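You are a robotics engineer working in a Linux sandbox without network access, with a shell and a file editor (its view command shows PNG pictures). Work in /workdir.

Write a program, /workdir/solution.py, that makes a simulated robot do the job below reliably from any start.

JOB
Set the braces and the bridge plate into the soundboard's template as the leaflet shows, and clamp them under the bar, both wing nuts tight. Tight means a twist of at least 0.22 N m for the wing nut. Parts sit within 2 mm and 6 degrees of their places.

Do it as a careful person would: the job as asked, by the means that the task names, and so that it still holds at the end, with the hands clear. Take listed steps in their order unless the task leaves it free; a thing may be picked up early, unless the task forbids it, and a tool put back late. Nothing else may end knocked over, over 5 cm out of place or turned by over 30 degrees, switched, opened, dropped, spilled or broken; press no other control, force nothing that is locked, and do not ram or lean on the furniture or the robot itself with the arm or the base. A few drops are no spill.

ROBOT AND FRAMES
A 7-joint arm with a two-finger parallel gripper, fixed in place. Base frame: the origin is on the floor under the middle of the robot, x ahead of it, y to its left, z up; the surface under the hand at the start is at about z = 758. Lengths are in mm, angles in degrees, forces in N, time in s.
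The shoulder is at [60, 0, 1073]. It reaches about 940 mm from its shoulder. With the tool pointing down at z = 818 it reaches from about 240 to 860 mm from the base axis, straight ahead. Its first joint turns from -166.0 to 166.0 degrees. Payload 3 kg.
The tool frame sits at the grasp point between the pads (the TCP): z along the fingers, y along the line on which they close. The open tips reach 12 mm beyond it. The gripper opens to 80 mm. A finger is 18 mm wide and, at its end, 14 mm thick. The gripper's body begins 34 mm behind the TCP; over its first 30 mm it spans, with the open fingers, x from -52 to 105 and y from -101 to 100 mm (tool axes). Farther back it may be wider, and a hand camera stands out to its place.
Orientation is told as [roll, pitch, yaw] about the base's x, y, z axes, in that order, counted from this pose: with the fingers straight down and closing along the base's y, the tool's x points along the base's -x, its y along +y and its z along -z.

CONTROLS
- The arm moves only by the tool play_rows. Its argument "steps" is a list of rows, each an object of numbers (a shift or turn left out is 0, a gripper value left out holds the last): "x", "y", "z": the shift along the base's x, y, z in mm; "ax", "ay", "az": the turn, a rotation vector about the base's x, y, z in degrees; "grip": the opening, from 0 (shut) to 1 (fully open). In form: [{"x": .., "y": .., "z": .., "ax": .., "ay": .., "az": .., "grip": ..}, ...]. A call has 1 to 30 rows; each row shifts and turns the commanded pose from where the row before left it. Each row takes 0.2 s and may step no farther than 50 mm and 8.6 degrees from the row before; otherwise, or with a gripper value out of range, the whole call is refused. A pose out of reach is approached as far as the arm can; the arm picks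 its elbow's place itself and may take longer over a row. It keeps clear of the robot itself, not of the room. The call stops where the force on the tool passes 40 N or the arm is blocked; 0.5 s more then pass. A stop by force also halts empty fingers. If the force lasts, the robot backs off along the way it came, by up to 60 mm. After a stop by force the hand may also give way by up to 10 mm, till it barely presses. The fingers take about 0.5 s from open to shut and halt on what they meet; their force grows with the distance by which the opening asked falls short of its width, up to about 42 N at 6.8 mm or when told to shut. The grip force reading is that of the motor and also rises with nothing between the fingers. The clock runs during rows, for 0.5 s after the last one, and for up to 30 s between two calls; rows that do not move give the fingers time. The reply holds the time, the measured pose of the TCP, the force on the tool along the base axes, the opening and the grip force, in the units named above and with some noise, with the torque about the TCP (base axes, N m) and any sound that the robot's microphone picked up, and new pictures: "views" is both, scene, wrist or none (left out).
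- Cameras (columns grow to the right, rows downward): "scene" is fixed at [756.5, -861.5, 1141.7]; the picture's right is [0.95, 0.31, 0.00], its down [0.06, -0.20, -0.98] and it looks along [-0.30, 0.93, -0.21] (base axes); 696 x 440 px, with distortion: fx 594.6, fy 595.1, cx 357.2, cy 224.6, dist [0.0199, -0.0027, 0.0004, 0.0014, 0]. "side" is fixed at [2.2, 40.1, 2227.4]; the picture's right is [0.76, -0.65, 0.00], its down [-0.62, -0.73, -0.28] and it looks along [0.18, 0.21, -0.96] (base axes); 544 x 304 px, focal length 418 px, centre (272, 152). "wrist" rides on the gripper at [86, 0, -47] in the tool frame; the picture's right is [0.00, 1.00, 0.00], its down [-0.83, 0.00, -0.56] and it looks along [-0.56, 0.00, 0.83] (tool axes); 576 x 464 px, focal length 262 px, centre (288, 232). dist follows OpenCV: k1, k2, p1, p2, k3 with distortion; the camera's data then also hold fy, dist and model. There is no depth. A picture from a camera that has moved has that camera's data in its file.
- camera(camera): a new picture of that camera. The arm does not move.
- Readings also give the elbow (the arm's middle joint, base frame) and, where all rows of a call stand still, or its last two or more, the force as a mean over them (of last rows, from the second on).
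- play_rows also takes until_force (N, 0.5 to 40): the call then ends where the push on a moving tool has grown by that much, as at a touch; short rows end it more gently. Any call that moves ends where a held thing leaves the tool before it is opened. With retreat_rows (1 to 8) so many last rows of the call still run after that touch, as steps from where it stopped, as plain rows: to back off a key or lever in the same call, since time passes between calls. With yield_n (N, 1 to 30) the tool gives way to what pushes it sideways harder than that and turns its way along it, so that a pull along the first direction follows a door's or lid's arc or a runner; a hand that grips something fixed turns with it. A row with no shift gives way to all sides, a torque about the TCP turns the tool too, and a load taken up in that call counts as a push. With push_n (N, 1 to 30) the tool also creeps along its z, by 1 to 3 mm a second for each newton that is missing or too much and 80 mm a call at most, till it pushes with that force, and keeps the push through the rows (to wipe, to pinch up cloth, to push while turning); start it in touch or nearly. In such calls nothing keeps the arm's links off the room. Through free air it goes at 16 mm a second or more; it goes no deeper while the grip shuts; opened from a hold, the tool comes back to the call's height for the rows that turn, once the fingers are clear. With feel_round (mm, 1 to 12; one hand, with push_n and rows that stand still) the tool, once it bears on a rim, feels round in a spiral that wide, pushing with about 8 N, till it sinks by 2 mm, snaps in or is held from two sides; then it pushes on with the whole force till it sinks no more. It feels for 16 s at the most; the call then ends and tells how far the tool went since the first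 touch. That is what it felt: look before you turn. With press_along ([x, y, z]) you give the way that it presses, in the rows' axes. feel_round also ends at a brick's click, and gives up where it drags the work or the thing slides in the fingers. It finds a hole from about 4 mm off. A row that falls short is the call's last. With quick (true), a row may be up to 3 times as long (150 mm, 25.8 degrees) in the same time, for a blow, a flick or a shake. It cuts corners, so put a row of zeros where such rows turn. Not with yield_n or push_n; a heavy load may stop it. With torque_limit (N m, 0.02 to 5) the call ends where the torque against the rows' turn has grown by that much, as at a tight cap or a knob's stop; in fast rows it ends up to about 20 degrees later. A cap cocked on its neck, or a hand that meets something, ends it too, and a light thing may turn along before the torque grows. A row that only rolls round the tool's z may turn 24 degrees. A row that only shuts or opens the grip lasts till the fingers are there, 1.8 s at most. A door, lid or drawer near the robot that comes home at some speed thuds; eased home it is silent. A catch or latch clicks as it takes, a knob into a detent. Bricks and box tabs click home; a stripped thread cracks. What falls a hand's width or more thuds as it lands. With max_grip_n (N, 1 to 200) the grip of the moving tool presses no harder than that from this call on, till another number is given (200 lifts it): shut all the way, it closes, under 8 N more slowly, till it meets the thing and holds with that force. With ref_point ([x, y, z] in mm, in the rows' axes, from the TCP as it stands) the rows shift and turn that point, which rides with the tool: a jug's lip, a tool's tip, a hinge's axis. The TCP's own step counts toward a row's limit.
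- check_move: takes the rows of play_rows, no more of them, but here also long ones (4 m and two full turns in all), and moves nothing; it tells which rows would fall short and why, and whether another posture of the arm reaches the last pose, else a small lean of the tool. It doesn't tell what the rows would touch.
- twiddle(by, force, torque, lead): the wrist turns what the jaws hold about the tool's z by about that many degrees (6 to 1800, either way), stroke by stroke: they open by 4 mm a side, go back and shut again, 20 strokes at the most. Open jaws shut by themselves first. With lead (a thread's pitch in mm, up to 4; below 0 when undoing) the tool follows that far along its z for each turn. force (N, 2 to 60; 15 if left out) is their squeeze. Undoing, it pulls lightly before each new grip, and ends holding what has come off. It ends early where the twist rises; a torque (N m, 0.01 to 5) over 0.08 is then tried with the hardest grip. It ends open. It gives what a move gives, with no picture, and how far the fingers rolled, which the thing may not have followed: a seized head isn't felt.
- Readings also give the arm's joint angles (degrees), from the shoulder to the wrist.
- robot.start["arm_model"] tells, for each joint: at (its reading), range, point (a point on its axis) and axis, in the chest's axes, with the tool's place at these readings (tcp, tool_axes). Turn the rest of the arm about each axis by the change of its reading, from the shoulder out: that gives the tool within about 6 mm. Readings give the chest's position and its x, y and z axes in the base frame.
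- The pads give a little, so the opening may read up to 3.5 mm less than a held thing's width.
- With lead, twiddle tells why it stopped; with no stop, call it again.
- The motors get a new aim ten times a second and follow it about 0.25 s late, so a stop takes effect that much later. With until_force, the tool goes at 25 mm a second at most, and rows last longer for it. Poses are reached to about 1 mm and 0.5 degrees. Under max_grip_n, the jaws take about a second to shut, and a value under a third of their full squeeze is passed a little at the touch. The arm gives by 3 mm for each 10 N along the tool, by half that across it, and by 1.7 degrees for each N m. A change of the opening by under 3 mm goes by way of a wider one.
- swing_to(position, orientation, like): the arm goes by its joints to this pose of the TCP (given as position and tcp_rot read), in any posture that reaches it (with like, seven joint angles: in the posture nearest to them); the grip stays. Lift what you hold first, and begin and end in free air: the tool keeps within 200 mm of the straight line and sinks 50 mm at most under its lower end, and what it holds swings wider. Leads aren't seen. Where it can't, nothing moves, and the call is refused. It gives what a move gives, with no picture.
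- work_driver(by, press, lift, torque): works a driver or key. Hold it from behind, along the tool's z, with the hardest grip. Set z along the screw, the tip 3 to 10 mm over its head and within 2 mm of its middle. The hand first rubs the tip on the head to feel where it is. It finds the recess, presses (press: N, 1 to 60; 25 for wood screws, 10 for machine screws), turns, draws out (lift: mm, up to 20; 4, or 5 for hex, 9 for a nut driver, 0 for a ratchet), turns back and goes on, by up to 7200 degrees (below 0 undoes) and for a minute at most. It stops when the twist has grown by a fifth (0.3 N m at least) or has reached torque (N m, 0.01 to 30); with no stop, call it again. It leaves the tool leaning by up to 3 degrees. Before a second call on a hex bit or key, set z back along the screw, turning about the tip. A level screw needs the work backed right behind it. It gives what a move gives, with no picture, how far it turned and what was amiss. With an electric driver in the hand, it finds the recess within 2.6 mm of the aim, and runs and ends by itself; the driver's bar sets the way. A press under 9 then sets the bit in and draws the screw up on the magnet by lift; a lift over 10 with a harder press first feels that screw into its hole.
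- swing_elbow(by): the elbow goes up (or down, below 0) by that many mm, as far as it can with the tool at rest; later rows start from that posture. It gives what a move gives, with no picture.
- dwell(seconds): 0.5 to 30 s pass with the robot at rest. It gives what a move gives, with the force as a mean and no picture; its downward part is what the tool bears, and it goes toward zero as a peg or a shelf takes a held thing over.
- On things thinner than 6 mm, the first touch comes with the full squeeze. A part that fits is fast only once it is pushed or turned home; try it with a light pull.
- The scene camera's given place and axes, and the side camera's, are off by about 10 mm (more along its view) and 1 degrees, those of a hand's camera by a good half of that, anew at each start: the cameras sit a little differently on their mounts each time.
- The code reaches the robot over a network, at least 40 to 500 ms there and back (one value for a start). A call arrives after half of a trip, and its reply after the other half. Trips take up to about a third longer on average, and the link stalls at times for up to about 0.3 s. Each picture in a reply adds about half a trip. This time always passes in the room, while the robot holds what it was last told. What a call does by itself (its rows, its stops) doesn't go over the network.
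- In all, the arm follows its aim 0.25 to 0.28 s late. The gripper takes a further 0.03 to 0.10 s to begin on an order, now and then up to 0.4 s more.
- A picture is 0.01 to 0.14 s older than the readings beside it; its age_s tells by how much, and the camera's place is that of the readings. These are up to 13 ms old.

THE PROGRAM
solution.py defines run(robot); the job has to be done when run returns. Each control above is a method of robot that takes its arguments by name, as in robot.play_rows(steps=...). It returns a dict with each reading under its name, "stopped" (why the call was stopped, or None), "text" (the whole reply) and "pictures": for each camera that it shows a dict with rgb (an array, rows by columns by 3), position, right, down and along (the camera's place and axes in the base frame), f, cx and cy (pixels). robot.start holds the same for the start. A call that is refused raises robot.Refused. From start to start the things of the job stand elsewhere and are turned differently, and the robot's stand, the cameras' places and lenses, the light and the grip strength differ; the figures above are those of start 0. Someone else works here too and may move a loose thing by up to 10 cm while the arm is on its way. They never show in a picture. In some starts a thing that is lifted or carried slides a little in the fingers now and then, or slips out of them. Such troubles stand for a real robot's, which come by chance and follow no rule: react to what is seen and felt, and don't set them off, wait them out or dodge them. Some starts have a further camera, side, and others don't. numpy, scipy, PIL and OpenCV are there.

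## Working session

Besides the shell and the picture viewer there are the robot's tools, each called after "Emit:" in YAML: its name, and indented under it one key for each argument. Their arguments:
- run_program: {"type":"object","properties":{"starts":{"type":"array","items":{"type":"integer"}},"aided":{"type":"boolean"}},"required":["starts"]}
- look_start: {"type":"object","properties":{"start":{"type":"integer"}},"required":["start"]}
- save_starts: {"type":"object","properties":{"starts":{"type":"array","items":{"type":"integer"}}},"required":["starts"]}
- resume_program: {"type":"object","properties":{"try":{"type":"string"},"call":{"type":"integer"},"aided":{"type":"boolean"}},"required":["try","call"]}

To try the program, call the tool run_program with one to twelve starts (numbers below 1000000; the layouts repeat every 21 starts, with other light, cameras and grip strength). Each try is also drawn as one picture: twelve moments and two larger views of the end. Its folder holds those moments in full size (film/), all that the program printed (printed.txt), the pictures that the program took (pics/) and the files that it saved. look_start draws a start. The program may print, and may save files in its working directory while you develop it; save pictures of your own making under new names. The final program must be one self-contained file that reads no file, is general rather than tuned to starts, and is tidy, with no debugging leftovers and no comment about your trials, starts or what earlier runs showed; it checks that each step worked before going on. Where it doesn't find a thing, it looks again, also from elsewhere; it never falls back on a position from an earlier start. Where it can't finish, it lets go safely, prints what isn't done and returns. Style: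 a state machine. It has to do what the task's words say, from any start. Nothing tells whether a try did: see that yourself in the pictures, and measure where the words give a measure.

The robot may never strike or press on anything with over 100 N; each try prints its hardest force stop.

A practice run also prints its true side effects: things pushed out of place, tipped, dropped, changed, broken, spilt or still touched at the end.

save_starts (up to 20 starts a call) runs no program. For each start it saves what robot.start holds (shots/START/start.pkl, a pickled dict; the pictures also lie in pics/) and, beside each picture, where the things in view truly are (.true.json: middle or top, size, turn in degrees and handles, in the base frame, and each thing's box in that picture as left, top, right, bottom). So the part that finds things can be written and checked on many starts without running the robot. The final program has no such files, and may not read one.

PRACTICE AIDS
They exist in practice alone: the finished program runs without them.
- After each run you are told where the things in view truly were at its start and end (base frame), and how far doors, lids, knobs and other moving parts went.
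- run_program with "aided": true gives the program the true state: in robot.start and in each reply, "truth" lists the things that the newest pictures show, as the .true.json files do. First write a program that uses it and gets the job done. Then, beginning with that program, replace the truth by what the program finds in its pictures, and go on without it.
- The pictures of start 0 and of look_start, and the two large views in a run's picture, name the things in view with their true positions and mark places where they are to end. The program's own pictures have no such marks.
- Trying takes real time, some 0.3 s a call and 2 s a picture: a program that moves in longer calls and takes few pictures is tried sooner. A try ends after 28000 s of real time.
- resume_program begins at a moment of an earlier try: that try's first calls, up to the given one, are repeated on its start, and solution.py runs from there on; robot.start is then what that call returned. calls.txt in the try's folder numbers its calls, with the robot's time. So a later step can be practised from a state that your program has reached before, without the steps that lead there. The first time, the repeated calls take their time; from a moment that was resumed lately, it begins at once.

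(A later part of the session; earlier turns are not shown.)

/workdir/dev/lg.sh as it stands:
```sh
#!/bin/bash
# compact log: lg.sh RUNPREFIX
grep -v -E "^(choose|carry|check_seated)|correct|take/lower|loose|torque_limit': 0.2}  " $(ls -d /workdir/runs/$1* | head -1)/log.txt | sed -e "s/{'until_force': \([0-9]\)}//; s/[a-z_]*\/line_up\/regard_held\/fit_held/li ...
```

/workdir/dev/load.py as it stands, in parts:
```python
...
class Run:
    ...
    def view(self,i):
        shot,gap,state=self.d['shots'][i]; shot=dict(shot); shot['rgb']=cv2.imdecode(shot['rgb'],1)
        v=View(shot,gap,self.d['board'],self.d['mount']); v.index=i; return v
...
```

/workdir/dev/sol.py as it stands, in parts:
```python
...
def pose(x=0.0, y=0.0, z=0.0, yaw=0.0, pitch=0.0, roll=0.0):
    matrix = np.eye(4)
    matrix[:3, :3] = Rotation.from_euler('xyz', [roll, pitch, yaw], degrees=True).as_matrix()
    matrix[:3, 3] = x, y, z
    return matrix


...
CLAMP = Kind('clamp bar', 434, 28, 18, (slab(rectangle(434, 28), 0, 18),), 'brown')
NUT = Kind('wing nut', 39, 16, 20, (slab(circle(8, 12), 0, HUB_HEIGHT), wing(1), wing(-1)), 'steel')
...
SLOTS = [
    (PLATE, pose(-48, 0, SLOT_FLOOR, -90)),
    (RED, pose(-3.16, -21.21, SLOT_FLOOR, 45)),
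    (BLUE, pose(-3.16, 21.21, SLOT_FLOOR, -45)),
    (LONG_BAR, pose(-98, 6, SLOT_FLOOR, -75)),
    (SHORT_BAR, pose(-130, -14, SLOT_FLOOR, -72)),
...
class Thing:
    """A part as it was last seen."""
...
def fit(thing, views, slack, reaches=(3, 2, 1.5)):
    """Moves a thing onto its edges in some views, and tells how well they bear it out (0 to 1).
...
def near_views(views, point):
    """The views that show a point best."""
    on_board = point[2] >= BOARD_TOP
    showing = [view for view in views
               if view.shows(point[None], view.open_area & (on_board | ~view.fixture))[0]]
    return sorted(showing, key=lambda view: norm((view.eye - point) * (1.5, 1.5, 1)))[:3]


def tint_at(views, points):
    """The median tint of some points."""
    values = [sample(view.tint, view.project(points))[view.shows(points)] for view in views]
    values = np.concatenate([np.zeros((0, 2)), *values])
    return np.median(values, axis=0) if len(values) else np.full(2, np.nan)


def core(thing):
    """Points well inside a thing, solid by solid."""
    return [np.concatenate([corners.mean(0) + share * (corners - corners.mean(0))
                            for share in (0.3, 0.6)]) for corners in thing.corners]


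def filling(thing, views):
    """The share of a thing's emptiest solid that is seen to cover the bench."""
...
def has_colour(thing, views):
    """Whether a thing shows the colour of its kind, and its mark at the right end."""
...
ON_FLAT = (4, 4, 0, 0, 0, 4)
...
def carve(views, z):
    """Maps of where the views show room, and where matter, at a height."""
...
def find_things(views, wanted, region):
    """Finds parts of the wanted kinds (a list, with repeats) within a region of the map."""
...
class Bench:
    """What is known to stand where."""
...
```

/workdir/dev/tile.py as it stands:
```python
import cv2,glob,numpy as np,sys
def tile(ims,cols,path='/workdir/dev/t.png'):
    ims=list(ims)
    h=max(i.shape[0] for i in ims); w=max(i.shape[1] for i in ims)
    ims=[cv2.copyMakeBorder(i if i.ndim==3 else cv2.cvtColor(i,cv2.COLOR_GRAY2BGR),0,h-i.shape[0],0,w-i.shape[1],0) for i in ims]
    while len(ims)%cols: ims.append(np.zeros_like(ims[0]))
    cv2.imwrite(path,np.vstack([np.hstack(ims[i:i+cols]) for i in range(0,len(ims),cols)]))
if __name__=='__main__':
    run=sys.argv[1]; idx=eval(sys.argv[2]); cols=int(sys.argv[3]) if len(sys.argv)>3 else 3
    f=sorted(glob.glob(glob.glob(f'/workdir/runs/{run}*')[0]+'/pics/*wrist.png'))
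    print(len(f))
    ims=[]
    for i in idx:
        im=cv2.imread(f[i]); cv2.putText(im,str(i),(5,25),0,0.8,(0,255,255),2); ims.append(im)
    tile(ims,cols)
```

```bash
cd /workdir && bash dev/lg.sh 019_start1; echo; grep -n "loose" runs/019_start1/log.txt | cut -c1-600
```

```text
find_board bridge plate t 0.0 pic 1
calibrate bridge plate t 0.0 pic 1
survey bridge plate t 17.6 pic 6
 part [354.07 165.34 14. ] -37 grasp (([ 0. , 0. , 14.2]), 180, ([0., 0.]), 36, (10.8)) 
take bridge plate t 41.3 pic 13
 fit take/hover bridge plate [-0.27 0.12 0. 0. 0. -0.09] 0.88 pics [13]
 play take/come_down/lower [-1.21 0.27 -0.17 0.05 -0.07 -0.1 ] F [-0.42 0.14 -0.1 ] gap 36.2
 fit lift bridge plate [-0.31 0.16 -0.41 -0.08 -0.15 -0.13] 0.83 pics [14]
 fit lift bridge plate [-0.37 0.15 -0.46 -0.17 -0.12 -0.14] 0.86 pics [14]
seat bridge plate t 72.9 pic 15
 fit line bridge plate [-0.38 0.1 -0.46 -0.11 -0.05 -0.1 ] 0.86 pics [15]
 fit line bridge plate [-0.45 0.09 -0.51 -0.24 -0.02 -0.1 ] 0.86 pics [15]
 play seat/lower in row 6: TOUCH [-0.42 -0.34 2.61 0.04 0.18 0.17] F [ 0.35 -0.35 0.2 ] gap 22.7
 fit check_seated bridge plate [ 0.04 -0.16 -0.15 -0.37 -0.24 0.03] 0.93 pics [16, 17]
 part [-260.47 41.82 0. ] 97 grasp (([ 0. , 0. , 17.7]), 180, ([0., 0.]), 20, (0.7)) 
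take red-marked cross brace t 86.8 pic 18
 fit take/hover red-marked c [ 0.26 0.53 0. 0. 0. -0. ] 0.62 pics [18]
 play take/come_down/lower [ 0.49 -0.43 -0.5 -0.22 -0.07 -0.22] F [-0.14 -0.71 0.4 ] gap 19.9
 fit lift red-marked c [ 0.16 0.27 0.06 -0.06 -0.53 -0.05] 0.39 pics [19]
 fit lift red-marked c [ 1.11 -0.2 -2.93 -0.12 -3.16 0.35] 0.4 pics [19]
seat red-marked cross brace t 109.1 pic 20
 fit line red-marked c [-0.16 0.17 -0.27 -0.02 -0.08 -0.15] 0.33 pics [20]
 fit line red-marked c [ 0.83 -0.15 -2.4 -0.02 -2.53 0.23] 0.44 pics [20]
 play seat/lower in row 4: TOUCH [-0.67 0.68 3.81 -0.06 0.04 -0.03] F [0.42 0.28 0.1 ] gap 7.2
 play seat/press {'push_n': 8, 'press_along': [0, 0, -1], 'feel_round': 3} in row 2: SANK [ 0.6 0.26 0.21 0.09 0.18 -0.23] F [ 0.96 -0.74 7.57] gap 7.2
 fit check_seated red-marked c [ 0.35 -0.22 -0.28 0.59 -0.01 0.04] 0.88 pics [21, 22]
 part [-319.65 -102.44 0. ] -88 grasp (([ 0. , 0. , 17.7]), 180, ([0., 0.]), 20, (0.0)) 
take blue-marked cross brace t 129.2 pic 23
 fit take/hover blue-marked [-0.25 -0.25 0. 0. 0. -0.08] 0.63 pics [23]
 play take/come_down/lower [-0.38 -0.35 0.86 0.01 0.2 -0.21] F [-0.07 0.49 0.2 ] gap 20.3
 fit lift blue-marked [ 0.07 0.22 -0.12 -0.02 -0.13 -0.04] 0.46 pics [24]
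 fit lift blue-marked [ 0.66 -0.03 -1.46 -0.18 -1.63 0.15] 0.43 pics [24]
seat blue-marked cross brace t 150.1 pic 25
 fit line blue-marked [ 0.09 0.17 -0.08 -0.05 -0.14 -0.15] 0.37 pics [25]
 fit line blue-marked [ 0.91 -0.13 -1.85 -0.12 -2.16 0.16] 0.43 pics [25]
 play seat/lower in row 14: TOUCH [-0.64 1.22 3.64 -0.03 -0.01 -0.1 ] F [ 0.5 -0.78 0.4 ] gap 7.4
 play seat/press {'push_n': 8, 'press_along': [0, 0, -1], 'feel_round': 3} in row 2: SANK [-0.36 -0.76 0.24 0.25 -0.01 0. ] F [-0.4 -1.39 7.07] gap 7.4
 fit check_seated blue-marked [ 0.27 -0.69 -0.46 -0.52 0.03 0.01] 0.91 pics [26, 27]
 part [-462.95 88.46 0. ] 2 grasp (([41.7 , -0. , 18.83]), 180, ([0., 8.]), 20, (5.4)) 
take long tone bar t 170.5 pic 28
 fit take/hover long tone ba [-0.55 0.06 0. 0. 0. -0.02] 0.76 pics [28]
 play take/come_down/lower [-0.67 -1.47 0.83 0.01 -0.07 0.05] F [-0.35 0.07 -0.1 ] gap 19.8
 fit lift long tone ba [-0.11 0.28 -0.07 0.02 0.17 -0.11] 0.55 pics [29]
 fit lift long tone ba [-1.06 0.25 -0.34 0.1 0.4 -0.11] 0.55 pics [29]
seat long tone bar t 192.8 pic 30
 fit line long tone ba [-0.08 0.26 -0.04 -0.01 0.17 -0.04] 0.55 pics [30]
 fit line long tone ba [-1.92 0.67 1.52 0. 2.12 -0.42] 0.44 pics [30]
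 play seat/lower in row 5: TOUCH [ 0.88 -0.85 3.36 -0.21 0.21 0.07] F [-0.49 -0.21 0.8 ] gap 7.1
 play seat/press {'push_n': 8, 'press_along': [0, 0, -1], 'feel_round': 3} in row 2: SANK [ 0.03 -0.43 -0.24 -0.21 0.21 0.07] F [-1.38 -0.7 7.42] gap 7.1
 fit check_seated long tone ba [-0.5 -0.24 -0.74 -0.51 0.09 0.02] 0.9 pics [31, 32]
 part [ 279.65 -102.91 0. ] 98 grasp (([ 0. , 0. , 17.7]), 0, ([0., 0.]), 20, (0.0)) 
take short tone bar t 210.9 pic 33
 fit take/hover short tone b [ 0.27 0.37 0. 0. 0. -0.28] 0.76 pics [33]
 play take/come_down/lower [-0.94 -0.67 -1.12 0.11 -0.18 -0.16] F [-0.5 0.92 -0.1 ] gap 20.1
 fit lift short tone b [ 0.29 -0.3 -0.93 -0.2 0.03 -0.46] 0.73 pics [34]
 fit lift short tone b [ 0.42 -0.31 -1.06 -0.31 -0.05 -0.46] 0.73 pics [34]
seat short tone bar t 233.6 pic 35
 fit line short tone b [ 0.27 -0.3 -0.91 -0.2 0.02 -0.32] 0.79 pics [35]
 fit line short tone b [ 0.39 -0.31 -1.02 -0.31 -0.06 -0.32] 0.79 pics [35]
 play seat/lower in row 4: TOUCH [ 0.6 -0.4 4.24 0.08 0.15 -0.28] F [-0.71 -0.43 0.7 ] gap 7.0
 play seat/press {'push_n': 8, 'press_along': [0, 0, -1], 'feel_round': 3} in row 2: SANK [-0.46 -1.03 0.14 0.49 -0.14 0.22] F [-1.31 -0.11 7.18] gap 7.0
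 fit check_seated short tone b [-0.61 0.53 -0.64 0.29 -0.1 0.29] 0.85 pics [36, 37]
 part [423.6 -96.7 0. ] -41 grasp (([ 0. , 0. , 17.7]), 180, ([0., 0.]), 19, (0.5)) 
take finger brace t 254.5 pic 38
 fit take/hover finger brace [ 0.09 0.16 0. 0. 0. -0.27] 0.85 pics [38]
 play take/come_down/lower [-0.44 -0.14 -1.37 -0.05 -0.04 0.37] F [ 0.21 0.35 -0.8 ] gap 19.1
 fit lift finger brace [-0.04 0.11 0.35 -0.02 0.66 0. ] 0.5 pics [39]
 fit lift finger brace [-2.54 0.06 -0.73 -0.07 2.33 -0. ] 0.5 pics [39]
seat finger brace t 278.8 pic 40
 fit line finger brace [0. 0.09 0.15 0.04 0.14 0.03] 0.39 pics [40]
 fit line finger brace [-1.27 0.05 -0.32 0.04 1.14 0.06] 0.39 pics [40]
 play seat/lower in row 7: TOUCH [-0.21 -0.44 -0.6 -0.05 -0.09 0.08] F [-2.62 3.04 0.5 ] gap 6.3
 fit check_seated finger brace [-1.06 -0.25 -0.79 0.68 -0.17 0.29] 0.89 pics [41, 42]
 part [347.66 -5.27 0. ] 45 grasp (([ 0. , 0. , 17.7]), 0, ([0., 0.]), 19, (0.5)) 
take finger brace t 293.4 pic 43
 fit take/hover finger brace [-0.59 0.2 0. 0. 0. 0.23] 0.85 pics [43]
 play take/come_down/lower [-0.73 0.15 -0.79 -0.03 -0.17 0.26] F [ 0.85 -0.85 0. ] gap 18.6
 fit lift finger brace [-0.01 -0.09 -0.1 -0.01 -0.16 0.01] 0.47 pics [44]
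 fit lift finger brace [ 2.7 -0. -1.31 -0.07 -2.61 0.04] 0.54 pics [44]
seat finger brace t 315.5 pic 45
 fit line finger brace [-0.01 -0.13 -0.03 0.05 0.92 -0.01] 0.57 pics [45]
 fit line finger brace [-1.07 -0.17 0.43 0.18 1.65 -0.03] 0.57 pics [45]
 play seat/lower in row 4: TOUCH [ 0.05 -1.99 4.21 0.26 0.25 0.05] F [ 0.07 -0.64 -0.5 ] gap 6.4
 play seat/press {'push_n': 8, 'press_along': [0, 0, -1], 'feel_round': 3} in row 2: SANK [-0.59 -1.07 0.01 0.82 0.25 0.16] F [-0.98 0.24 7.42] gap 6.4
 fit check_seated finger brace [-0.85 -0.29 -0.65 0.17 -0.34 0.55] 0.89 pics [46, 47]
 part [ 408.35 -155.37 0. ] -71 grasp (([ 0. , 0. , 17.7]), 180, ([0., 0.]), 19, (0.5)) 
take finger brace t 340.8 pic 48
 fit take/hover finger brace [-0.12 0.03 0. 0. 0. -0.04] 0.74 pics [48]
 play take/come_down/lower [ 0.65 0.76 0.11 -0.02 0.17 -0.08] F [ 0.71 -0.56 0.1 ] gap 18.7
 fit lift finger brace [-0.03 0.14 0.29 -0.01 0.26 0.01] 0.5 pics [49]
 fit lift finger brace [-2.88 0.09 -0.89 -0.04 2.14 0.01] 0.54 pics [49]
seat finger brace t 366.3 pic 50
 fit line finger brace [-0.03 0.11 0.38 0.01 0.43 0.01] 0.5 pics [50]
 fit line finger brace [-2.69 0.03 -0.73 0.02 2.16 0.02] 0.54 pics [50]
 play seat/lower in row 7: TOUCH [ 0.17 0.28 -0.32 -0.2 0.08 -0.06] F [-0.07 -0.35 0.7 ] gap 6.4
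 fit check_seated finger brace [-0.51 0.44 -0.38 -0.42 -0.24 -0.28] 0.89 pics [51, 52]
 part [ 241.37 -111.89 0. ] -69 grasp None slide (0.0, 0.0, ([0., 0.]), ([ 10.92, -10.29])) cpu 0
slide_clear finger brace t 379.9 pic 53
 fit slide_clear/hover finger brace [-0.57 -0.76 0. 0. 0. 0.54] 0.61 pics [53]
 play slide_clear/lower in row 9: TOUCH [ 0.07 1.03 4.62 0.17 -0.16 -0.13] F [-0.21 -0.07 0.6 ] gap 0.0
 play slide_clear/press {'push_n': 4, 'press_along': [0, 0, -1]} [-0.01 -0.3 -0.1 0. -0. -0.1 ] F [-0.28 -0.57 2.5 ] gap 0.0
search finger brace t 397.1 pic 54
 trace finger brace from [ 241.37 -111.89 0. ] to [ 252.28 -122.18 0. ] -69 -> [ 250.28 -120.27 -0.29] [ -0.47 -0.27 -68.69] 0.91 pics [54, 55, 56]
 fit search/pick_up_trail finger brace [-0. 0. 0. 0. 0. 0.] 0.0 pics [54, 55, 56]
 part [ 250.28 -120.27 -0.29] -69 grasp (([ 5. , 0. , 17.7]), 180, ([0., 0.]), 15, (3.8)) 
take finger brace t 408.9 pic 57
 fit take/hover finger brace [-0.1 -0.13 0. -0. 0. -0.13] 0.85 pics [57]
 play take/come_down/lower [-1.13 0.2 0.64 0.34 0.09 0.06] F [ 0.42 -0.28 -0.2 ] gap 14.9
 fit lift finger brace [-0.15 0.37 0.21 0.05 -0.09 0.06] 0.51 pics [58]
 fit lift finger brace [-3.43 0.28 -1.24 0.15 3.48 0.17] 0.52 pics [58]
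seat finger brace t 427.8 pic 59
 fit line finger brace [ 0.15 0.23 -0.33 0.03 0.08 0.04] 0.15 pics [59]
 fit line finger brace [-1.33 0.18 1.27 0.07 6.15 0.11] 0.44 pics [59]
 play seat/lower in row 4: TOUCH [-0.47 0.15 3.02 -0.16 0.39 0.3 ] F [0.35 0.78 0.9 ] gap 6.3
 play seat/press {'push_n': 8, 'press_along': [0, 0, -1], 'feel_round': 3} in row 2: the force on the tool passed its limit at 40 N (the readings are from af [-1.32 0.71 
 play seat/lower in row 2: TOUCH [-1.25 0.79 0.72 0.69 0.54 0.55] F [-0.07 -0.5 0. ] gap 6.3
 fit check_seated finger brace [-0.61 -0.54 -0.4 -0.62 -0.14 0.09] 0.89 pics [60, 61]
 part [ 339.15 -118.07 0. ] -61 grasp (([-15. , 0. , 17.7]), 180, ([0., 0.]), 30, (5.5)) 
take flat neck graft t 450.1 pic 62
 fit take/hover flat neck gr [-0.02 0.05 0. 0. 0. -0.27] 0.87 pics [62]
 play take/come_down/lower [-0.65 -1.07 -0.51 -0.12 0.06 -0.35] F [-0.42 0.28 0.5 ] gap 30.3
 fit lift flat neck gr [-0.32 0.12 -0.52 -0.1 0.13 -0.14] 0.85 pics [63]
 fit lift flat neck gr [-0.37 0.09 -0.56 -0.28 0.17 -0.15] 0.85 pics [63]
 EXC carry/travel the part has left the hand at [154.77 14.5 49.31] gap 0.0 t 469.7 stopped in row 23: the held thing left the tool; the commanded pose is now the measure
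 TROUBLE the part has left the hand
recover flat neck graft t 469.7 pic 64
search flat neck graft t 471.6 pic 64
 trace flat neck gr from [208.24 -88.04 55.5 ] to [154.89 -0.26 31.39] -90 -> [166.99 -22.99 23.87] [ 0.39 0.17 -86.62] 0.9 pics [64, 65, 66]
 fit search/pick_up_trail flat neck gr [ -0.92 -0.8 -9.68 -10.31 9.57 1.17] 0.05 pics [64, 65, 66]
 part [166.99 -22.99 23.87] -87 grasp (([15. , 0. , 17.7]), 180, ([0., 0.]), 30, (5.5)) 
take flat neck graft t 481.2 pic 67
 fit take/hover flat neck gr [ 0.02 0.04 0. 0. -0. 0.02] 0.55 pics [67]
 play take/come_down/lower [ 1.7 1.45 -0.34 0.04 0.24 0.02] F [ 0.07 -0.07 -0.1 ] gap 29.7
 fit lift flat neck gr [-0.3 0.05 -0.27 -0.04 -0.38 0.34] 0.85 pics [68]
 fit lift flat neck gr [-0.56 0.03 -0.42 -0.13 -0.31 0.36] 0.85 pics [68]
seat flat neck graft t 498.1 pic 69
 fit line flat neck gr [-0.14 0.05 -0.1 0.04 -0.35 0.27] 0.85 pics [69]
 fit line flat neck gr [-0.24 0.04 -0.16 0.06 -0.33 0.28] 0.8 pics [69]
 play seat/lower in row 6: TOUCH [-0.65 -0.07 1.06 0.11 0.09 -0.19] F [1.34 2.62 0.1 ] gap 16.9
 play seat/press {'push_n': 8, 'press_along': [0, 0, -1], 'feel_round': 3} in row 2: SANK [ 0.06 0.77 -0.94 -0.09 0.09 0.41] F [0.85 0.48 7.91] gap 16.9
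 fit check_seated flat neck gr [-0.5 0.04 -0.43 -0.09 -0.14 0.24] 0.94 pics [70, 71]
 part [-369.77 -64.17 0. ] -84 grasp (([ 0. , 0. , 22.7]), 0, ([0., 0.]), 24, (2.5)) 
take wide shoulder brace t 516.7 pic 72
 fit take/hover wide shoulde [ 0.13 -0.45 0. 0. 0. 0.02] 0.3 pics [72]
 play take/come_down/lower [-0.62 -0.36 0.97 -0.15 -0.37 0.02] F [-0.99 -0.57 0.2 ] gap 24.7
 fit lift wide shoulde [-0.04 -0.53 -0.51 -1.34 0.24 -0.2 ] 0.87 pics [73]
 fit lift wide shoulde [-0.04 -0.53 -0.52 -1.35 0.25 -0.2 ] 0.87 pics [73]
seat wide shoulder brace t 550.0 pic 74
 fit line wide shoulde [-0.08 -0.34 -0.63 -0.66 0.2 -0.13] 0.78 pics [74]
 fit line wide shoulde [-0.1 -0.46 -0.57 -1.03 0.19 -0.18] 0.72 pics [74]
 play seat/lower in row 5: TOUCH [ 0.66 -0.08 3.6 0.15 -0.36 -0.38] F [-0.5 0.07 0.9 ] gap 10.9
 play seat/press {'push_n': 8, 'press_along': [0, 0, -1], 'feel_round': 3} in row 2: SANK [ 0.03 -0.01 -0.5 0.25 0.04 0.42] F [-0.24 -0.23 7.12] gap 10.9
 fit check_seated wide shoulde [-0.06 -0. -0.56 0.66 -0.04 0.05] 0.93 pics [75, 76]
inspect clamp bar t 572.5 pic 77
 fit inspect wide shoulde [-0.46 -0.13 -0.41 0.83 -0.23 0.05] 0.93 pics [79, 78, 77]
 fit inspect flat neck gr [ 0.45 -0.27 -0.71 1.22 0.09 0.14] 0.94 pics [79, 78]
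 fit inspect finger brace [-0.38 -0.44 -0.52 0.14 -0.31 0.13] 0.92 pics [78, 77, 79]
 fit inspect finger brace [-0.44 0.55 -0.62 1. -0.09 0.07] 0.92 pics [78, 77, 79]
 fit inspect finger brace [-0.62 -0.7 -0.4 -0.76 1.87 0.94] 0.84 pics [78, 77, 79]
 fit inspect finger brace [-0.52 -0.45 -0.43 0.29 2.18 0.93] 0.82 pics [78, 77, 80]
 fit inspect short tone b [ 0.51 -0.06 -0.65 0.61 0.12 0.25] 0.92 pics [77, 78, 79]
 fit inspect long tone ba [-0.5 0.25 -0.57 0.51 0.01 0.02] 0.93 pics [78, 77, 79]
 fit inspect blue-marked [ 0.6 -0.71 -0.26 -0.64 0.02 0.04] 0.92 pics [78, 77, 79]
 fit inspect red-marked c [-0.25 -0.2 -0.46 -0.04 -0.11 -0.2 ] 0.9 pics [78, 77, 79]
 fit inspect bridge plate [ 0.08 0.12 -0.3 0.11 0.13 0.01] 0.95 pics [78, 77, 79]
survey clamp bar t 586.8 pic 81
 part [ -46.23 -189.11 0. ] 5 grasp (([ 0. , 0. , 17.7]), 180, ([0., 0.]), 40, (0.0)) 
take clamp bar t 630.1 pic 92
 fit take/hover clamp bar [ 0. 0.02 0. 0. 0. -0.07] 0.52 pics [92]
 play take/come_down/lower [-0.81 -0.24 -0.49 -0.09 -0.01 -0.06] F [ 0.28 0. -0.9 ] gap 39.7
 fit lift clamp bar [ 0. 0.06 -1.02 0. -0.07 -0.02] 0.29 pics [93]
 fit lift clamp bar [-0. 0.11 -1.18 -0.02 0.02 0.02] 0.47 pics [93]
seat clamp bar t 650.9 pic 94
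 fit line clamp bar [ 0. -0.03 -0.73 0.01 -0.68 -0.25] 0.36 pics [94]
 fit line clamp bar [-0. 0.12 -1.22 -0.02 -0.02 0. ] 0.47 pics [94]
 play seat/lower in row 13: TOUCH [ 0.93 -0.27 20. -0.04 0.1 0.14] F [ 0.78 -0.35 -1.8 ] gap 27.6
 play seat/press {'push_n': 8, 'press_along': [0, 0, -1], 'feel_round': 4} in row 2: SANK [-1.27 0.64 0. -0.24 0.1 0.54] F [-0.33 -0.67 4.91] gap 27.6
 fit check_seated clamp bar [-1.03 0.98 -0.77 1.36 0.02 0.01] 0.61 pics [95, 96]
 part [461.57 24.58 0. ] 8 grasp (([ 0. , 0. , 14.2]), 0, ([0., 0.]), 28, 0.0) 
take wing nut t 673.2 pic 97
 fit take/hover wing nut [-0.62 0.31 0. 0. 0. -0.4 ] 0.8 pics [97]
 play take/come_down/lower [-1.43 0.47 0.28 -0.33 0.17 0.04] F [ 0.14 -0.85 0.2 ] gap 27.9
 fit lift wing nut [ 0.41 -0.17 0.01 0.08 0.03 0.55] 0.41 pics [98]
 fit lift wing nut [ 2.08 -0.05 -0.87 0.38 0.26 0.53] 0.41 pics [98]
start_nut wing nut t 718.5 pic 99
 fit line wing nut [ 1.01 -0.1 -0.38 0.2 0.13 0.45] 0.41 pics [99]
 fit line wing nut [ 1.87 -0.05 -0.79 0.26 0.13 0.44] 0.7 pics [99]
 play start_nut/lower in row 8: TOUCH [-1.56 -0.04 -1.32 -0.01 -0.16 0.11] F [-0.56 -0.43 0.6 ] gap 15.0
 play start_nut/press {'push_n': 4, 'press_along': [0, 0, -1]} [ -0.99 -2.16 -6.82 0.2 -0.52 179.91] F [-3.46 -2.76 4.6 ] gap 14.9
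run_nut_down wing nut t 730.6 pic 100
 play run_nut_down {'torque_limit': 0.2} in row 10: the torque grew by the amount asked [ 0.66 -0.51 3.4 -0.34 0.02 98.61] F [-0.14 -0.57 -0.3 ] gap 13.9
 part [ 455.49 -148.92 0. ] 143 grasp (([ 0. , 0. , 14.2]), 0, ([0., 0.]), 28, 0.0) 
take wing nut t 851.6 pic 100
 fit take/hover wing nut [-0.31 -0.66 0. 0. 0. 0.16] 0.73 pics [100]
 play take/come_down/lower [ 1.21 -2.28 0.28 -0.16 0.06 -0.22] F [ 1.06 -0.35 0.3 ] gap 28.1
 fit lift wing nut [ 1.95 -0.04 -0.37 1.23 -1.51 -0.21] 0.54 pics [101]
 fit lift wing nut [ 3.93 -0.2 -1.27 0.32 -1.38 -0.15] 0.53 pics [101]
start_nut wing nut t 880.0 pic 102
 fit line wing nut [ 0.43 0.11 0.31 -0.09 -0.07 -1.88] 0.59 pics [102]
 fit line wing nut [ 2.17 -0.03 -0.47 0.63 0.35 -0.6 ] 0.39 pics [102]
 play start_nut/lower in row 10: TOUCH [-0.1 0.89 -6.05 0.15 -0.05 -0.04] F [-0. 0.42 0.5 ] gap 14.5
 play start_nut/press {'push_n': 4, 'press_along': [0, 0, -1]} [ 0.32 0.46 -6.75 0.13 -0.31 179.76] F [0.28 4.38 2.7 ] gap 14.5
run_nut_down t 891.7 pic 103
 play run_nut_down {'torque_limit': 0.2} in row 3: the torque grew by the amount asked [ -0.88 0.5 2.61 -0.13 0.39 162.96] F [0.35 0.5 0.1 ] gap 14.2
run_nut_down t 1015.5 pic 103
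 play run_nut_down/lower [-0.22 0.13 -0.52 -0.02 -0.1 -0.61] F [ 0.21 -0.21 0.2 ] gap 50.0
 play run_nut_down {'torque_limit': 0.2} in row 2: the torque grew by the amount asked [-0.29 0.2 -0.28 0.08 0.21 65.69] F [-1.63 -0.5 0.1 ] gap 14.9
finish t 1033.7 pic 103

4:   loose [('wing n', 462, 25, 0, 8), ('wing n', 456, -149, 0, 142), ('wide s', -370, -64, 0, -84), ('flat n', 339, -118, 0, -61), ('bridge', 354, 165, 14, -37), ('finger', 241, -112, 0, -69), ('finger', 424, -97, 0, -41), ('finger', 348, -5, 0, 45), ('long t', -463, 88, 0, 2), ('blue-m', -320, -102, 0, -88), ('short ', 280, -103, 0, 98), ('finger', 408, -155, 0, -71), ('red-ma', -260, 42, 0, 97)] cpu 10
256:   loose [('wing n', 462, 25, 0, 8), ('wing n', 455, -149, 0, 143), ('clamp ', -46, -189, 0, 5)] cpu 5
```

View /workdir/runs/019_start1/film.png

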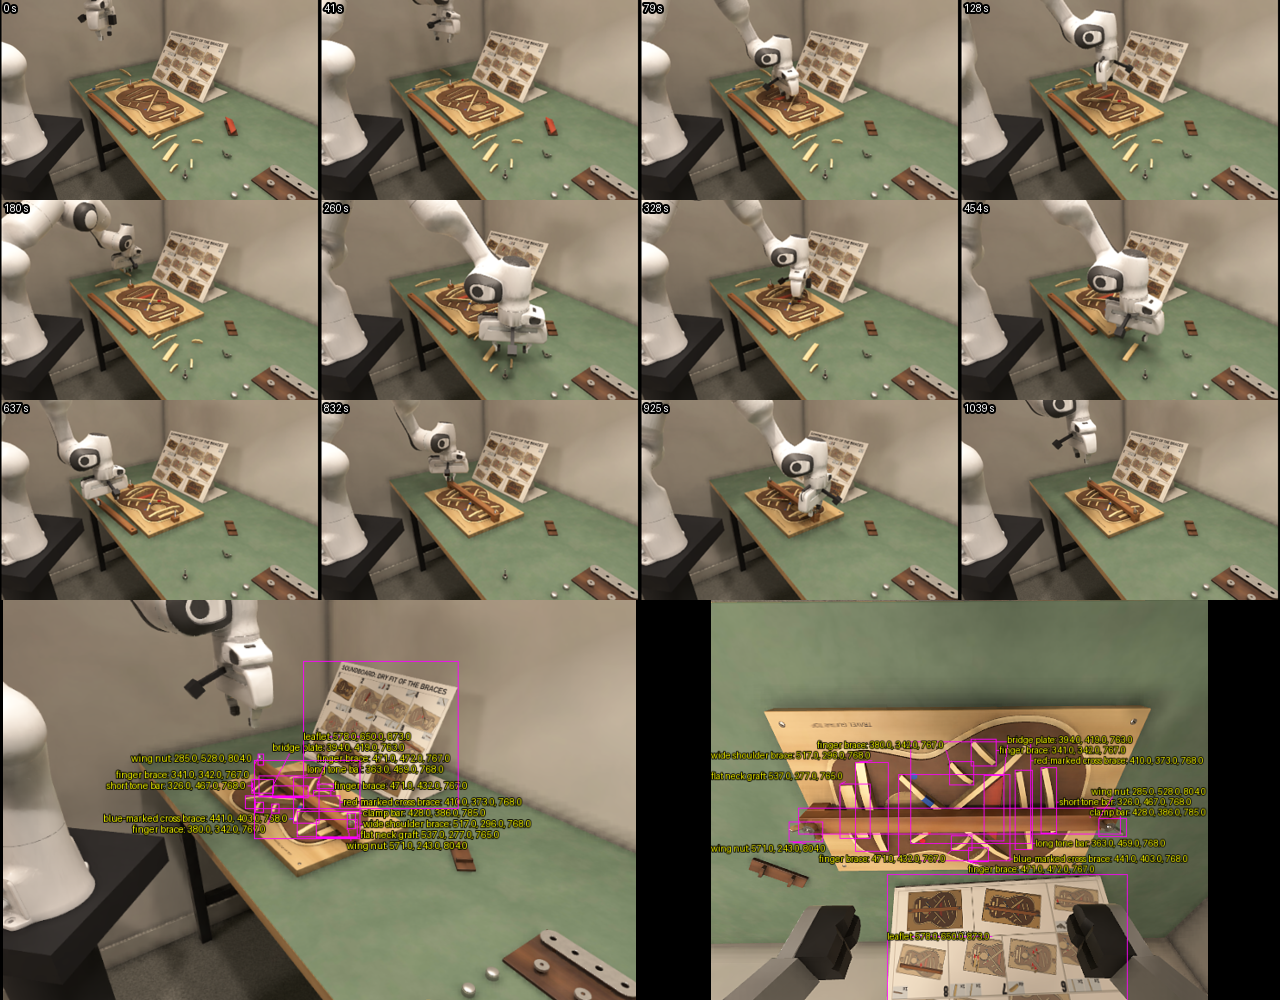

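```bash
cd /workdir && cat dev/load.py; cat dev/a.py; bash dev/lg.sh 019_start3 | grep -v -E "fit (lift|line|inspect|take|check)" 
```

```text
import sys,glob,pickle,json,numpy as np,cv2
sys.path.insert(0,'/workdir/dev')
from tile import tile
import sol
from sol import *
def load(s):
    d=pickle.load(open(glob.glob(f'/workdir/runs/00[89]_start{s}/survey.pkl')[0],'rb'))
    views=[View(sh,g,d['board'],d['mount']) for sh,g,j in d['shots']]
    return d,views
def truth(s,board):
    out={}
    for f in glob.glob(f'/workdir/shots/{s}/pics/*.true.json'):
        for t in json.load(open(f))['things']:
            out[(t['name'],tuple(t['centre']))]=t
    res=[]
    for t in out.values():
        p=inv(board)@pose(*t['centre'],t['yaw'])
        res.append((t['name'],p[:3,3],bearing(p[:3,0]),t['size']))
    return res
def bgr(v): return v.rgb[...,::-1].copy()
KN={k.name:k for k in (RED,BLUE,SHOULDER,LONG_BAR,SHORT_BAR,GRAFT,FINGER,PLATE,CLAMP,NUT)}
KN.update({k.name+'~':postures(k)[-1] for k in list(KN.values())})
def crop(v,thing,Z=5,reach=1.5,area=None,size=500,extra=()):
    px=np.clip(v.project(np.concatenate(thing.corners)),0,[576,464]); c=(px.min(0)+px.max(0))/2
    Z=min(Z,size/(np.ptp(px,axis=0).max()+16))
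    M=np.array([[Z,0,size/2-Z*c[0]],[0,Z,size/2-Z*c[1]]])
    im=cv2.warpAffine(bgr(v),M,(size,size),flags=cv2.INTER_CUBIC)
    pts,_,_,n,f,st=match_outline(thing,v,reach)
    P=lambda p:tuple(np.round((M@[*p,1])*16).astype(int).tolist())
    for p,q,s_,nn in zip(v.project(apply(thing.pose,pts)),f,st,n):
        ok=s_>4 and abs((p-q)@nn)<0.9
        cv2.circle(im,P(p),24,(255,255,0) if ok else (255,0,255),-1,cv2.LINE_AA,4)
        if s_>4: cv2.line(im,P(p),P(q),(0,0,255),1,cv2.LINE_AA,4)
    return im
def tthing(s,d,name,i=0):
    n,p,y,size=[t for t in truth(s,d['board']) if t[0]==name][i]
    k=KN[n]; return Thing(k,pose(*p[:2],14 if k is PLATE else 0,y+(90 if k is PLATE else 0)))
def bench(s):
    B=Bench.__new__(Bench); B.fixed,B.clutter,B.surface,B.region,th,sh=pickle.load(open(f'/tmp/bench{s}.pkl','rb'))
    B.loose=[Thing(KN[n],p) for n,p in th]; B.seated=[]; B.rests=[Thing(REST,raised(x.pose,-14)) for x in B.loose if x.kind is PLATE]; B.clutter&=~footprint([c for t in B.rests for c in t.corners],16)
    return B,sh
class Run:
    def __init__(self,name):
        self.dir=sorted(glob.glob(f'/workdir/runs/{name}*'),key=len)[0]; self.d=pickle.load(open(self.dir+'/log.pkl','rb')); self.fits=[f for f in self.d['fits'] if f[0]!='bench']; self.benches=[f for f in self.d['fits'] if f[0]=='bench']
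    def view(self,i):
        shot,gap,state=self.d['shots'][i]; shot=dict(shot); shot['rgb']=cv2.imdecode(shot['rgb'],1)
        v=View(shot,gap,self.d['board'],self.d['mount']); v.index=i; return v
    def fit_at(self,pic): return [f for f in self.fits if pic in f[5]][-1]
def wire(v,things,col=(0,255,255)):
    im=bgr(v)
    for t in things:
        for so,c in zip(t.kind.solids,t.corners):
            px=v.project(c)
            for a,b,_,_ in so.edges: cv2.line(im,tuple((np.clip(px[a],-9e3,9e3)*8).astype(int).tolist()),tuple((np.clip(px[b],-9e3,9e3)*8).astype(int).tolist()),col,1,cv2.LINE_AA,3)
    return im
from load import *
import time
WANT=[k for k,_ in SLOTS]+[CLAMP,NUT,NUT]
for s in map(int,sys.argv[1:]):
    d,vs=load(s); vs=vs[-12:]
    t=time.time(); B=Bench(vs); B.update(vs,WANT); th=B.loose
    tr=truth(s,d['board'])
    print(s,f'{time.time()-t:.1f}s n',len(th))
    for n,p,y,size in tr:
        if n not in KN: continue
        x=min([x for x in th if x.kind.name==n],key=lambda x:norm(x.pose[:2,3]-p[:2]),default=None)
        if x is None or norm(x.pose[:2,3]-p[:2])>10: print('   MISSING',n,p.round(0)); continue
        e=x.pose[:2,3]-p[:2]; ey=wrap(2*(bearing(x.pose[:3,0])-y-(90 if x.kind is PLATE else 0)))/2
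        if norm(e)>2.2 or abs(ey)>3: print('   ',n,p[:2].round(0),e.round(1),round(ey,1))
    pickle.dump((B.fixed,B.clutter,B.surface,B.region,[(x.kind.name,x.pose) for x in th],d['shoulder']),open(f'/tmp/bench{s}.pkl','wb'))
find_board bridge plate t 0.0 pic 1
calibrate bridge plate t 6.2 pic 3
survey bridge plate t 22.2 pic 8
 part [372.14 -1.58 14. ] -4 grasp (([ 0. , 0. , 14.2]), 180, ([0., 0.]), 36, (5.0)) 
take bridge plate t 45.1 pic 15
 play take/come_down/lower [-0.36 0.29 -0.08 0.12 -0.25 -0.05] F [0.36 0.49 0.8 ] gap 36.0
seat bridge plate t 75.4 pic 17
 play seat/lower in row 6: TOUCH [ 0.11 -0.3 1.32 -0.06 -0.16 0.01] F [ 0.42 -0.57 0.6 ] gap 22.8
 part [-263.68 -68.63 0. ] 88 grasp (([ 0. , 0. , 17.7]), 180, ([0., 0.]), 20, (0.0)) 
take red-marked cross brace t 88.0 pic 20
 play take/come_down/lower [ 0.49 0.31 0.06 -0.05 -0.18 0. ] F [ 0.35 0.07 -0.2 ] gap 19.8
seat red-marked cross brace t 108.7 pic 22
 play seat/lower in row 7: TOUCH [ 0.39 -0.62 -0.05 -0.19 -0.04 -0.07] F [-0.99 0.29 -0.5 ] gap 7.3
 part [-316.32 -26.64 0. ] 96 grasp (([ 0. , 0. , 17.7]), 180, ([0., 0.]), 20, (0.0)) 
take blue-marked cross brace t 121.8 pic 25
 play take/come_down/lower [ 0.49 1.21 0.71 0.14 0.05 -0.01] F [-0.14 0.85 0.2 ] gap 20.0
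seat blue-marked cross brace t 145.9 pic 27
 play seat/lower in row 14: TOUCH [-0.63 -0.51 3.22 -0.12 0.16 0.19] F [ 1.91 -0.36 0.8 ] gap 7.0
 play seat/press {'push_n': 8, 'press_along': [0, 0, -1], 'feel_round': 3} [-0.56 -0.15 -0.88 -0.11 -0.55 0.29] F [ 0.72 -0.46 7.14] gap 7.0
 part [-458.74 50.4 0. ] 90 grasp None slide ((5.0), 0, ([16., 0.]), ([20. , -0.08])) cpu 0
slide_clear long tone bar t 178.8 pic 30
 fit slide_clear/hover long tone ba [ 0.61 -0.41 0. 0. 0. 0.07] 0.85 pics [30]
 play slide_clear/come_down/lower [-0.46 0.35 -0.14 0.09 0.13 -0.18] F [ 0.85 -0.43 -0.4 ] gap 70.0
 play slide_clear [-0.87 0.57 0.06 0.09 0.13 -0.18] F [-0.5 -0.21 -1.1 ] gap 70.0
search long tone bar t 192.4 pic 31
 trace long tone ba from [-458.74 50.4 0. ] to [-443.74 50.34 0. ] 90 -> [-448.97 50.91 -0.75] [ 0.78 -0.05 89.79] 0.77 pics [31, 32, 33]
 fit search/pick_up_trail long tone ba [ 0. -0. 0. 0. 0. -0.] 0.0 pics [31, 32, 33]
 part [-448.97 50.91 -0.75] 90 grasp (([-38.36, 0. , 19.71]), 0, ([ 0., -16.]), 20, (7.3)) 
take long tone bar t 203.3 pic 34
 play take/come_down/lower [ 0.41 0.58 0.16 -0.15 0.02 0.38] F [-0.35 0.5 -0.6 ] gap 19.8
seat long tone bar t 224.9 pic 36
 play seat/lower in row 7: TOUCH [-0.02 -0.08 -1.19 -0.09 0.04 0.09] F [-0.28 0.28 0. ] gap 6.9
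 part [279.02 -98.11 0. ] -88 grasp (([ 0. , 0. , 17.7]), 180, ([0., 0.]), 16, (2.0)) 
take short tone bar t 238.6 pic 39
 play take/come_down/lower [ 0.63 1.12 -0.92 0.08 -0.06 0.29] F [ 0.71 1.13 -0.1 ] gap 16.2
seat short tone bar t 260.1 pic 41
 play seat/lower in row 7: TOUCH [-0.31 -0.05 0.24 -0.08 0.15 -0.07] F [0.85 0.7 0.5 ] gap 6.9
 part [ 404.12 -196.66 0. ] 71 grasp (([ 0. , 0. , 17.7]), 0, ([0., 0.]), 19, (0.5)) 
take finger brace t 272.9 pic 44
 play take/come_down/lower [-1.06 -0.8 0.09 -0.2 0.1 -0.03] F [-1.06 0.07 0.7 ] gap 19.0
seat finger brace t 297.5 pic 46
 play seat/lower in row 5: TOUCH [-0.07 0.72 3.27 -0.05 -0.18 -0.31] F [0.07 0.07 0.5 ] gap 6.0
 play seat/press {'push_n': 8, 'press_along': [0, 0, -1], 'feel_round': 3} in row 2: SANK [ 0.56 -0.91 -0.13 0.51 0.38 -0.21] F [ 0.56 -0.55 7.22] gap 6.0
 part [ 363.17 -111.68 0. ] 69 grasp (([ 0. , 0. , 17.7]), 0, ([0., 0.]), 19, (0.5)) 
take finger brace t 321.2 pic 49
 play take/come_down/lower [ 1.14 0.52 0.35 -0.05 0.05 -0.07] F [ 0. 0.71 -0.3 ] gap 19.2
seat finger brace t 344.8 pic 51
 play seat/lower in row 4: TOUCH [-0.03 0.25 3.63 -0.04 0.44 -0.23] F [0.57 0.56 0.5 ] gap 6.0
 play seat/press {'push_n': 8, 'press_along': [0, 0, -1], 'feel_round': 3} in row 2: SANK [ 0.82 -0.32 0.33 0.38 0.58 -0.03] F [ 1. -0.31 7.39] gap 6.0
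 part [479.07 -22.7 0. ] 19 grasp (([ 0. , 0. , 17.7]), 0, ([0., 0.]), 19, (0.5)) 
take finger brace t 369.8 pic 54
 play take/come_down/lower [ 0.1 -0.37 -1.86 0.04 0.27 0.19] F [ 0.49 -0.92 -0.7 ] gap 19.1
seat finger brace t 396.8 pic 56
 play seat/lower in row 5: TOUCH [-0.85 -0.03 3.54 0.31 0.06 0.01] F [-0.36 -0.64 -0.7 ] gap 6.1
 play seat/press {'push_n': 8, 'press_along': [0, 0, -1], 'feel_round': 3} in row 2: SANK [-0.78 0.04 0.04 0.59 -0.23 -0.79] F [0.88 0.31 7.32] gap 6.1
 part [ 276.49 -221.17 0. ] -31 grasp (([ 0. , 0. , 17.7]), 180, ([0., 0.]), 19, (0.5)) 
take finger brace t 419.7 pic 59
 play take/come_down/lower [-1.22 1.36 -0.89 0.02 0.01 0.22] F [-0.71 0.14 0.5 ] gap 19.1
seat finger brace t 438.2 pic 61
 play seat/lower in row 5: TOUCH [ 0.99 -0.07 3.4 -0.24 -0.2 -0.15] F [-0.71 0.14 1.3 ] gap 5.7
 play seat/press {'push_n': 8, 'press_along': [0, 0, -1], 'feel_round': 3} in row 2: SANK [ 0.06 -1.13 -0.2 0.4 -0.13 -0.15] F [-1.23 -0.82 7.43] gap 5.7
 part [241.89 -97.32 0. ] -82 grasp None slide (0.0, 0.0, ([0., 0.]), ([12.85, -7.74])) cpu 1
slide_clear flat neck graft t 458.5 pic 64
 fit slide_clear/hover flat neck gr [-0.86 0.13 0. 0. 0. 0.45] 0.77 pics [64]
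 play slide_clear/lower in row 12: TOUCH [ 0.45 -0.69 4.01 -0.26 0.01 -0.15] F [ 0.14 -0. 0.9 ] gap 0.0
 play slide_clear/press {'push_n': 4, 'press_along': [0, 0, -1]} [-0.71 1.19 0. 0.22 0.02 0.1 ] F [-1.06 1.35 3.4 ] gap 0.0
search flat neck graft t 476.1 pic 65
 trace flat neck gr from [241.89 -97.32 0. ] to [ 254.74 -105.06 0. ] -82 -> [ 253.94 -102.81 -0.41] [ 0.06 0.02 -82.08] 0.95 pics [65, 66, 67]
 fit search/pick_up_trail flat neck gr [-1.81 0.62 -5.92 3.15 3.02 0.52] 0.68 pics [65, 66, 67]
 part [ 253.94 -102.81 -0.41] -82 grasp (([20. , 0. , 17.7]), 180, ([0., 0.]), 26, (8.1)) 
take flat neck graft t 487.5 pic 68
 play take/come_down/lower [ 1.1 0.33 0.17 -0.15 -0.17 0.2 ] F [-0.57 -0.85 -0.2 ] gap 25.8
seat flat neck graft t 505.7 pic 70
 play seat/lower in row 6: TOUCH [ 0.52 -0.52 2.46 0.4 0.16 -0.07] F [-0.07 -0.07 -0.2 ] gap 16.7
 play seat/press {'push_n': 8, 'press_along': [0, 0, -1], 'feel_round': 3} in row 2: SANK [ 0.3 -1.01 -0.84 -0.2 0.26 0.03] F [-1.13 -1.05 7.37] gap 16.7
 part [-372.04 3.36 0. ] 78 grasp (([ 0. , 0. , 22.7]), 0, ([0., 0.]), 24, (2.5)) 
take wide shoulder brace t 526.2 pic 73
 play take/come_down/lower [ 0.85 1.2 -0.42 -0.27 0.11 0.15] F [0.21 0.49 0.3 ] gap 24.5
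seat wide shoulder brace t 549.1 pic 75
 play seat/lower in row 5: TOUCH [-0.07 0.16 2.9 -0.13 0.02 0.22] F [ 0.63 -1.2 0.7 ] gap 10.6
 play seat/press {'push_n': 8, 'press_along': [0, 0, -1], 'feel_round': 3} [-0.29 -1.18 0. 0.47 -0.18 -0.38] F [ 0.4 -0.11 7.1 ] gap 10.6
inspect clamp bar t 579.6 pic 78
survey clamp bar t 593.4 pic 82
 part [ -0.54 -201.08 0. ] 2 grasp (([ 0. , 0. , 17.7]), 180, ([0., 0.]), 40, (0.0)) 
take clamp bar t 635.0 pic 93
 play take/come_down/lower [ 1.32 -0.09 -0.18 -0.11 -0.24 -0.21] F [-1.06 0.5 0.2 ] gap 39.7
seat clamp bar t 655.3 pic 95
 play seat/lower in row 25: TOUCH [ 0.9 0.83 3.53 -0.03 -0.16 -0.19] F [-0.85 -0.14 -1.3 ] gap 27.6
 play seat/press {'push_n': 8, 'press_along': [0, 0, -1], 'feel_round': 4} in row 2: SANK [ 1.24 -0.94 0.23 0.07 -0.06 -0.59] F [-0.76 -1.12 5.88] gap 27.6
 part [247.99 181.65 0. ] 83 grasp (([-3.36, 0. , 16.21]), 0, ([ 0., -16.]), 28, 4.0) 
take wing nut t 679.1 pic 98
 play take/come_down/lower [ 0.1 0.22 -0.86 -0.06 -0.17 -0.11] F [ 0.07 -1.06 0.6 ] gap 27.9
start_nut wing nut t 717.0 pic 100
 play start_nut/lower in row 9: TOUCH [ 0.92 1.42 -1.6 -0.1 0.24 -0.08] F [0.64 0.63 0.2 ] gap 14.8
 play start_nut/press {'push_n': 4, 'press_along': [0, 0, -1]} [ -1.72 -5.43 -6.2 -0.31 -1.25 179.8 ] F [2.07 5.44 5.8 ] gap 14.8
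run_nut_down wing nut t 728.8 pic 101
 play run_nut_down {'torque_limit': 0.2} in row 5: the torque grew by the amount asked [ -0.03 0.47 1.79 0.08 0.09 147.27] F [ 1.34 -1.91 1.8 ] gap 14.4
 part [429.24 123.03 0. ] 29 grasp (([-4.96, 0. , 16.81]), 0, ([ 0., -24.]), 28, 6.0) 
take wing nut t 849.5 pic 101
 play take/come_down/lower [-0.51 0.01 0.23 -0.13 -0.04 -0.1 ] F [-1.13 0.57 -0.5 ] gap 27.9
start_nut wing nut t 879.7 pic 103
 play start_nut/lower in row 9: TOUCH [ 0.34 0.17 -2.41 0.03 -0.16 0.26] F [ 0.85 -0.43 -0.2 ] gap 14.9
 play start_nut/press {'push_n': 4, 'press_along': [0, 0, -1]} [ -8.94 -5.95 -7.01 -0.32 -0.24 179.92] F [ 1.61 -4.32 4.4 ] gap 14.9
run_nut_down t 891.5 pic 104
 play run_nut_down {'torque_limit': 0.2} in row 5: the torque grew by the amount asked [ 0.68 -0.55 3.59 -0.15 -0.11 147.32] F [ 0.42 -0.57 -0.6 ] gap 14.3
run_nut_down t 1019.2 pic 104
 play run_nut_down/lower [ 0.57 1.25 -0.18 0.05 -0.03 0.55] F [ 0.07 -0.21 0. ] gap 50.1
 play run_nut_down {'torque_limit': 0.2} in row 2: the torque grew by the amount asked [ 1.49 0.75 0.46 -0.34 0.27 83.45] F [ 0.64 0.07 -0.4 ] gap 14.1
finish t 1039.4 pic 104
```

```bash
cd /workdir && cat > dev/j.py <<'EOF'
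from load import *
R=Run('019_start1'); vs=[R.view(i) for i in range(1,13)]
B=Bench(vs)
WANT=[k for k,_ in SLOTS]+[CLAMP,NUT,NUT]
th=find_things(vs,WANT,B.region)
print([t.kind.name for t in th])
t=Thing(CLAMP,pose(-46.23,-189.11,0,5))
near=near_views(vs,t.pose[:3,3]); print([v.index for v in near],filling(t,near),has_colour(t,near),fit(t,near,ON_FLAT)[1], tint_at(near,core(t)[0]))
free,filled=carve(vs,3)
im=np.dstack([free*120,filled*255,B.region*80]).astype(np.uint8)[::-1]
cv2.imwrite('dev/t.png',im)
EOF
python3 dev/j.py
```

```text
['wing nut', 'wing nut', 'wide shoulder brace', 'flat neck graft', 'bridge plate', 'finger brace', 'finger brace', 'finger brace', 'long tone bar', 'blue-marked cross brace', 'short tone bar', 'finger brace', 'red-marked cross brace']
[3, 1, 2] 1.0 True 0.2964243097655842 [ 0.4796772  -0.17158413]
```

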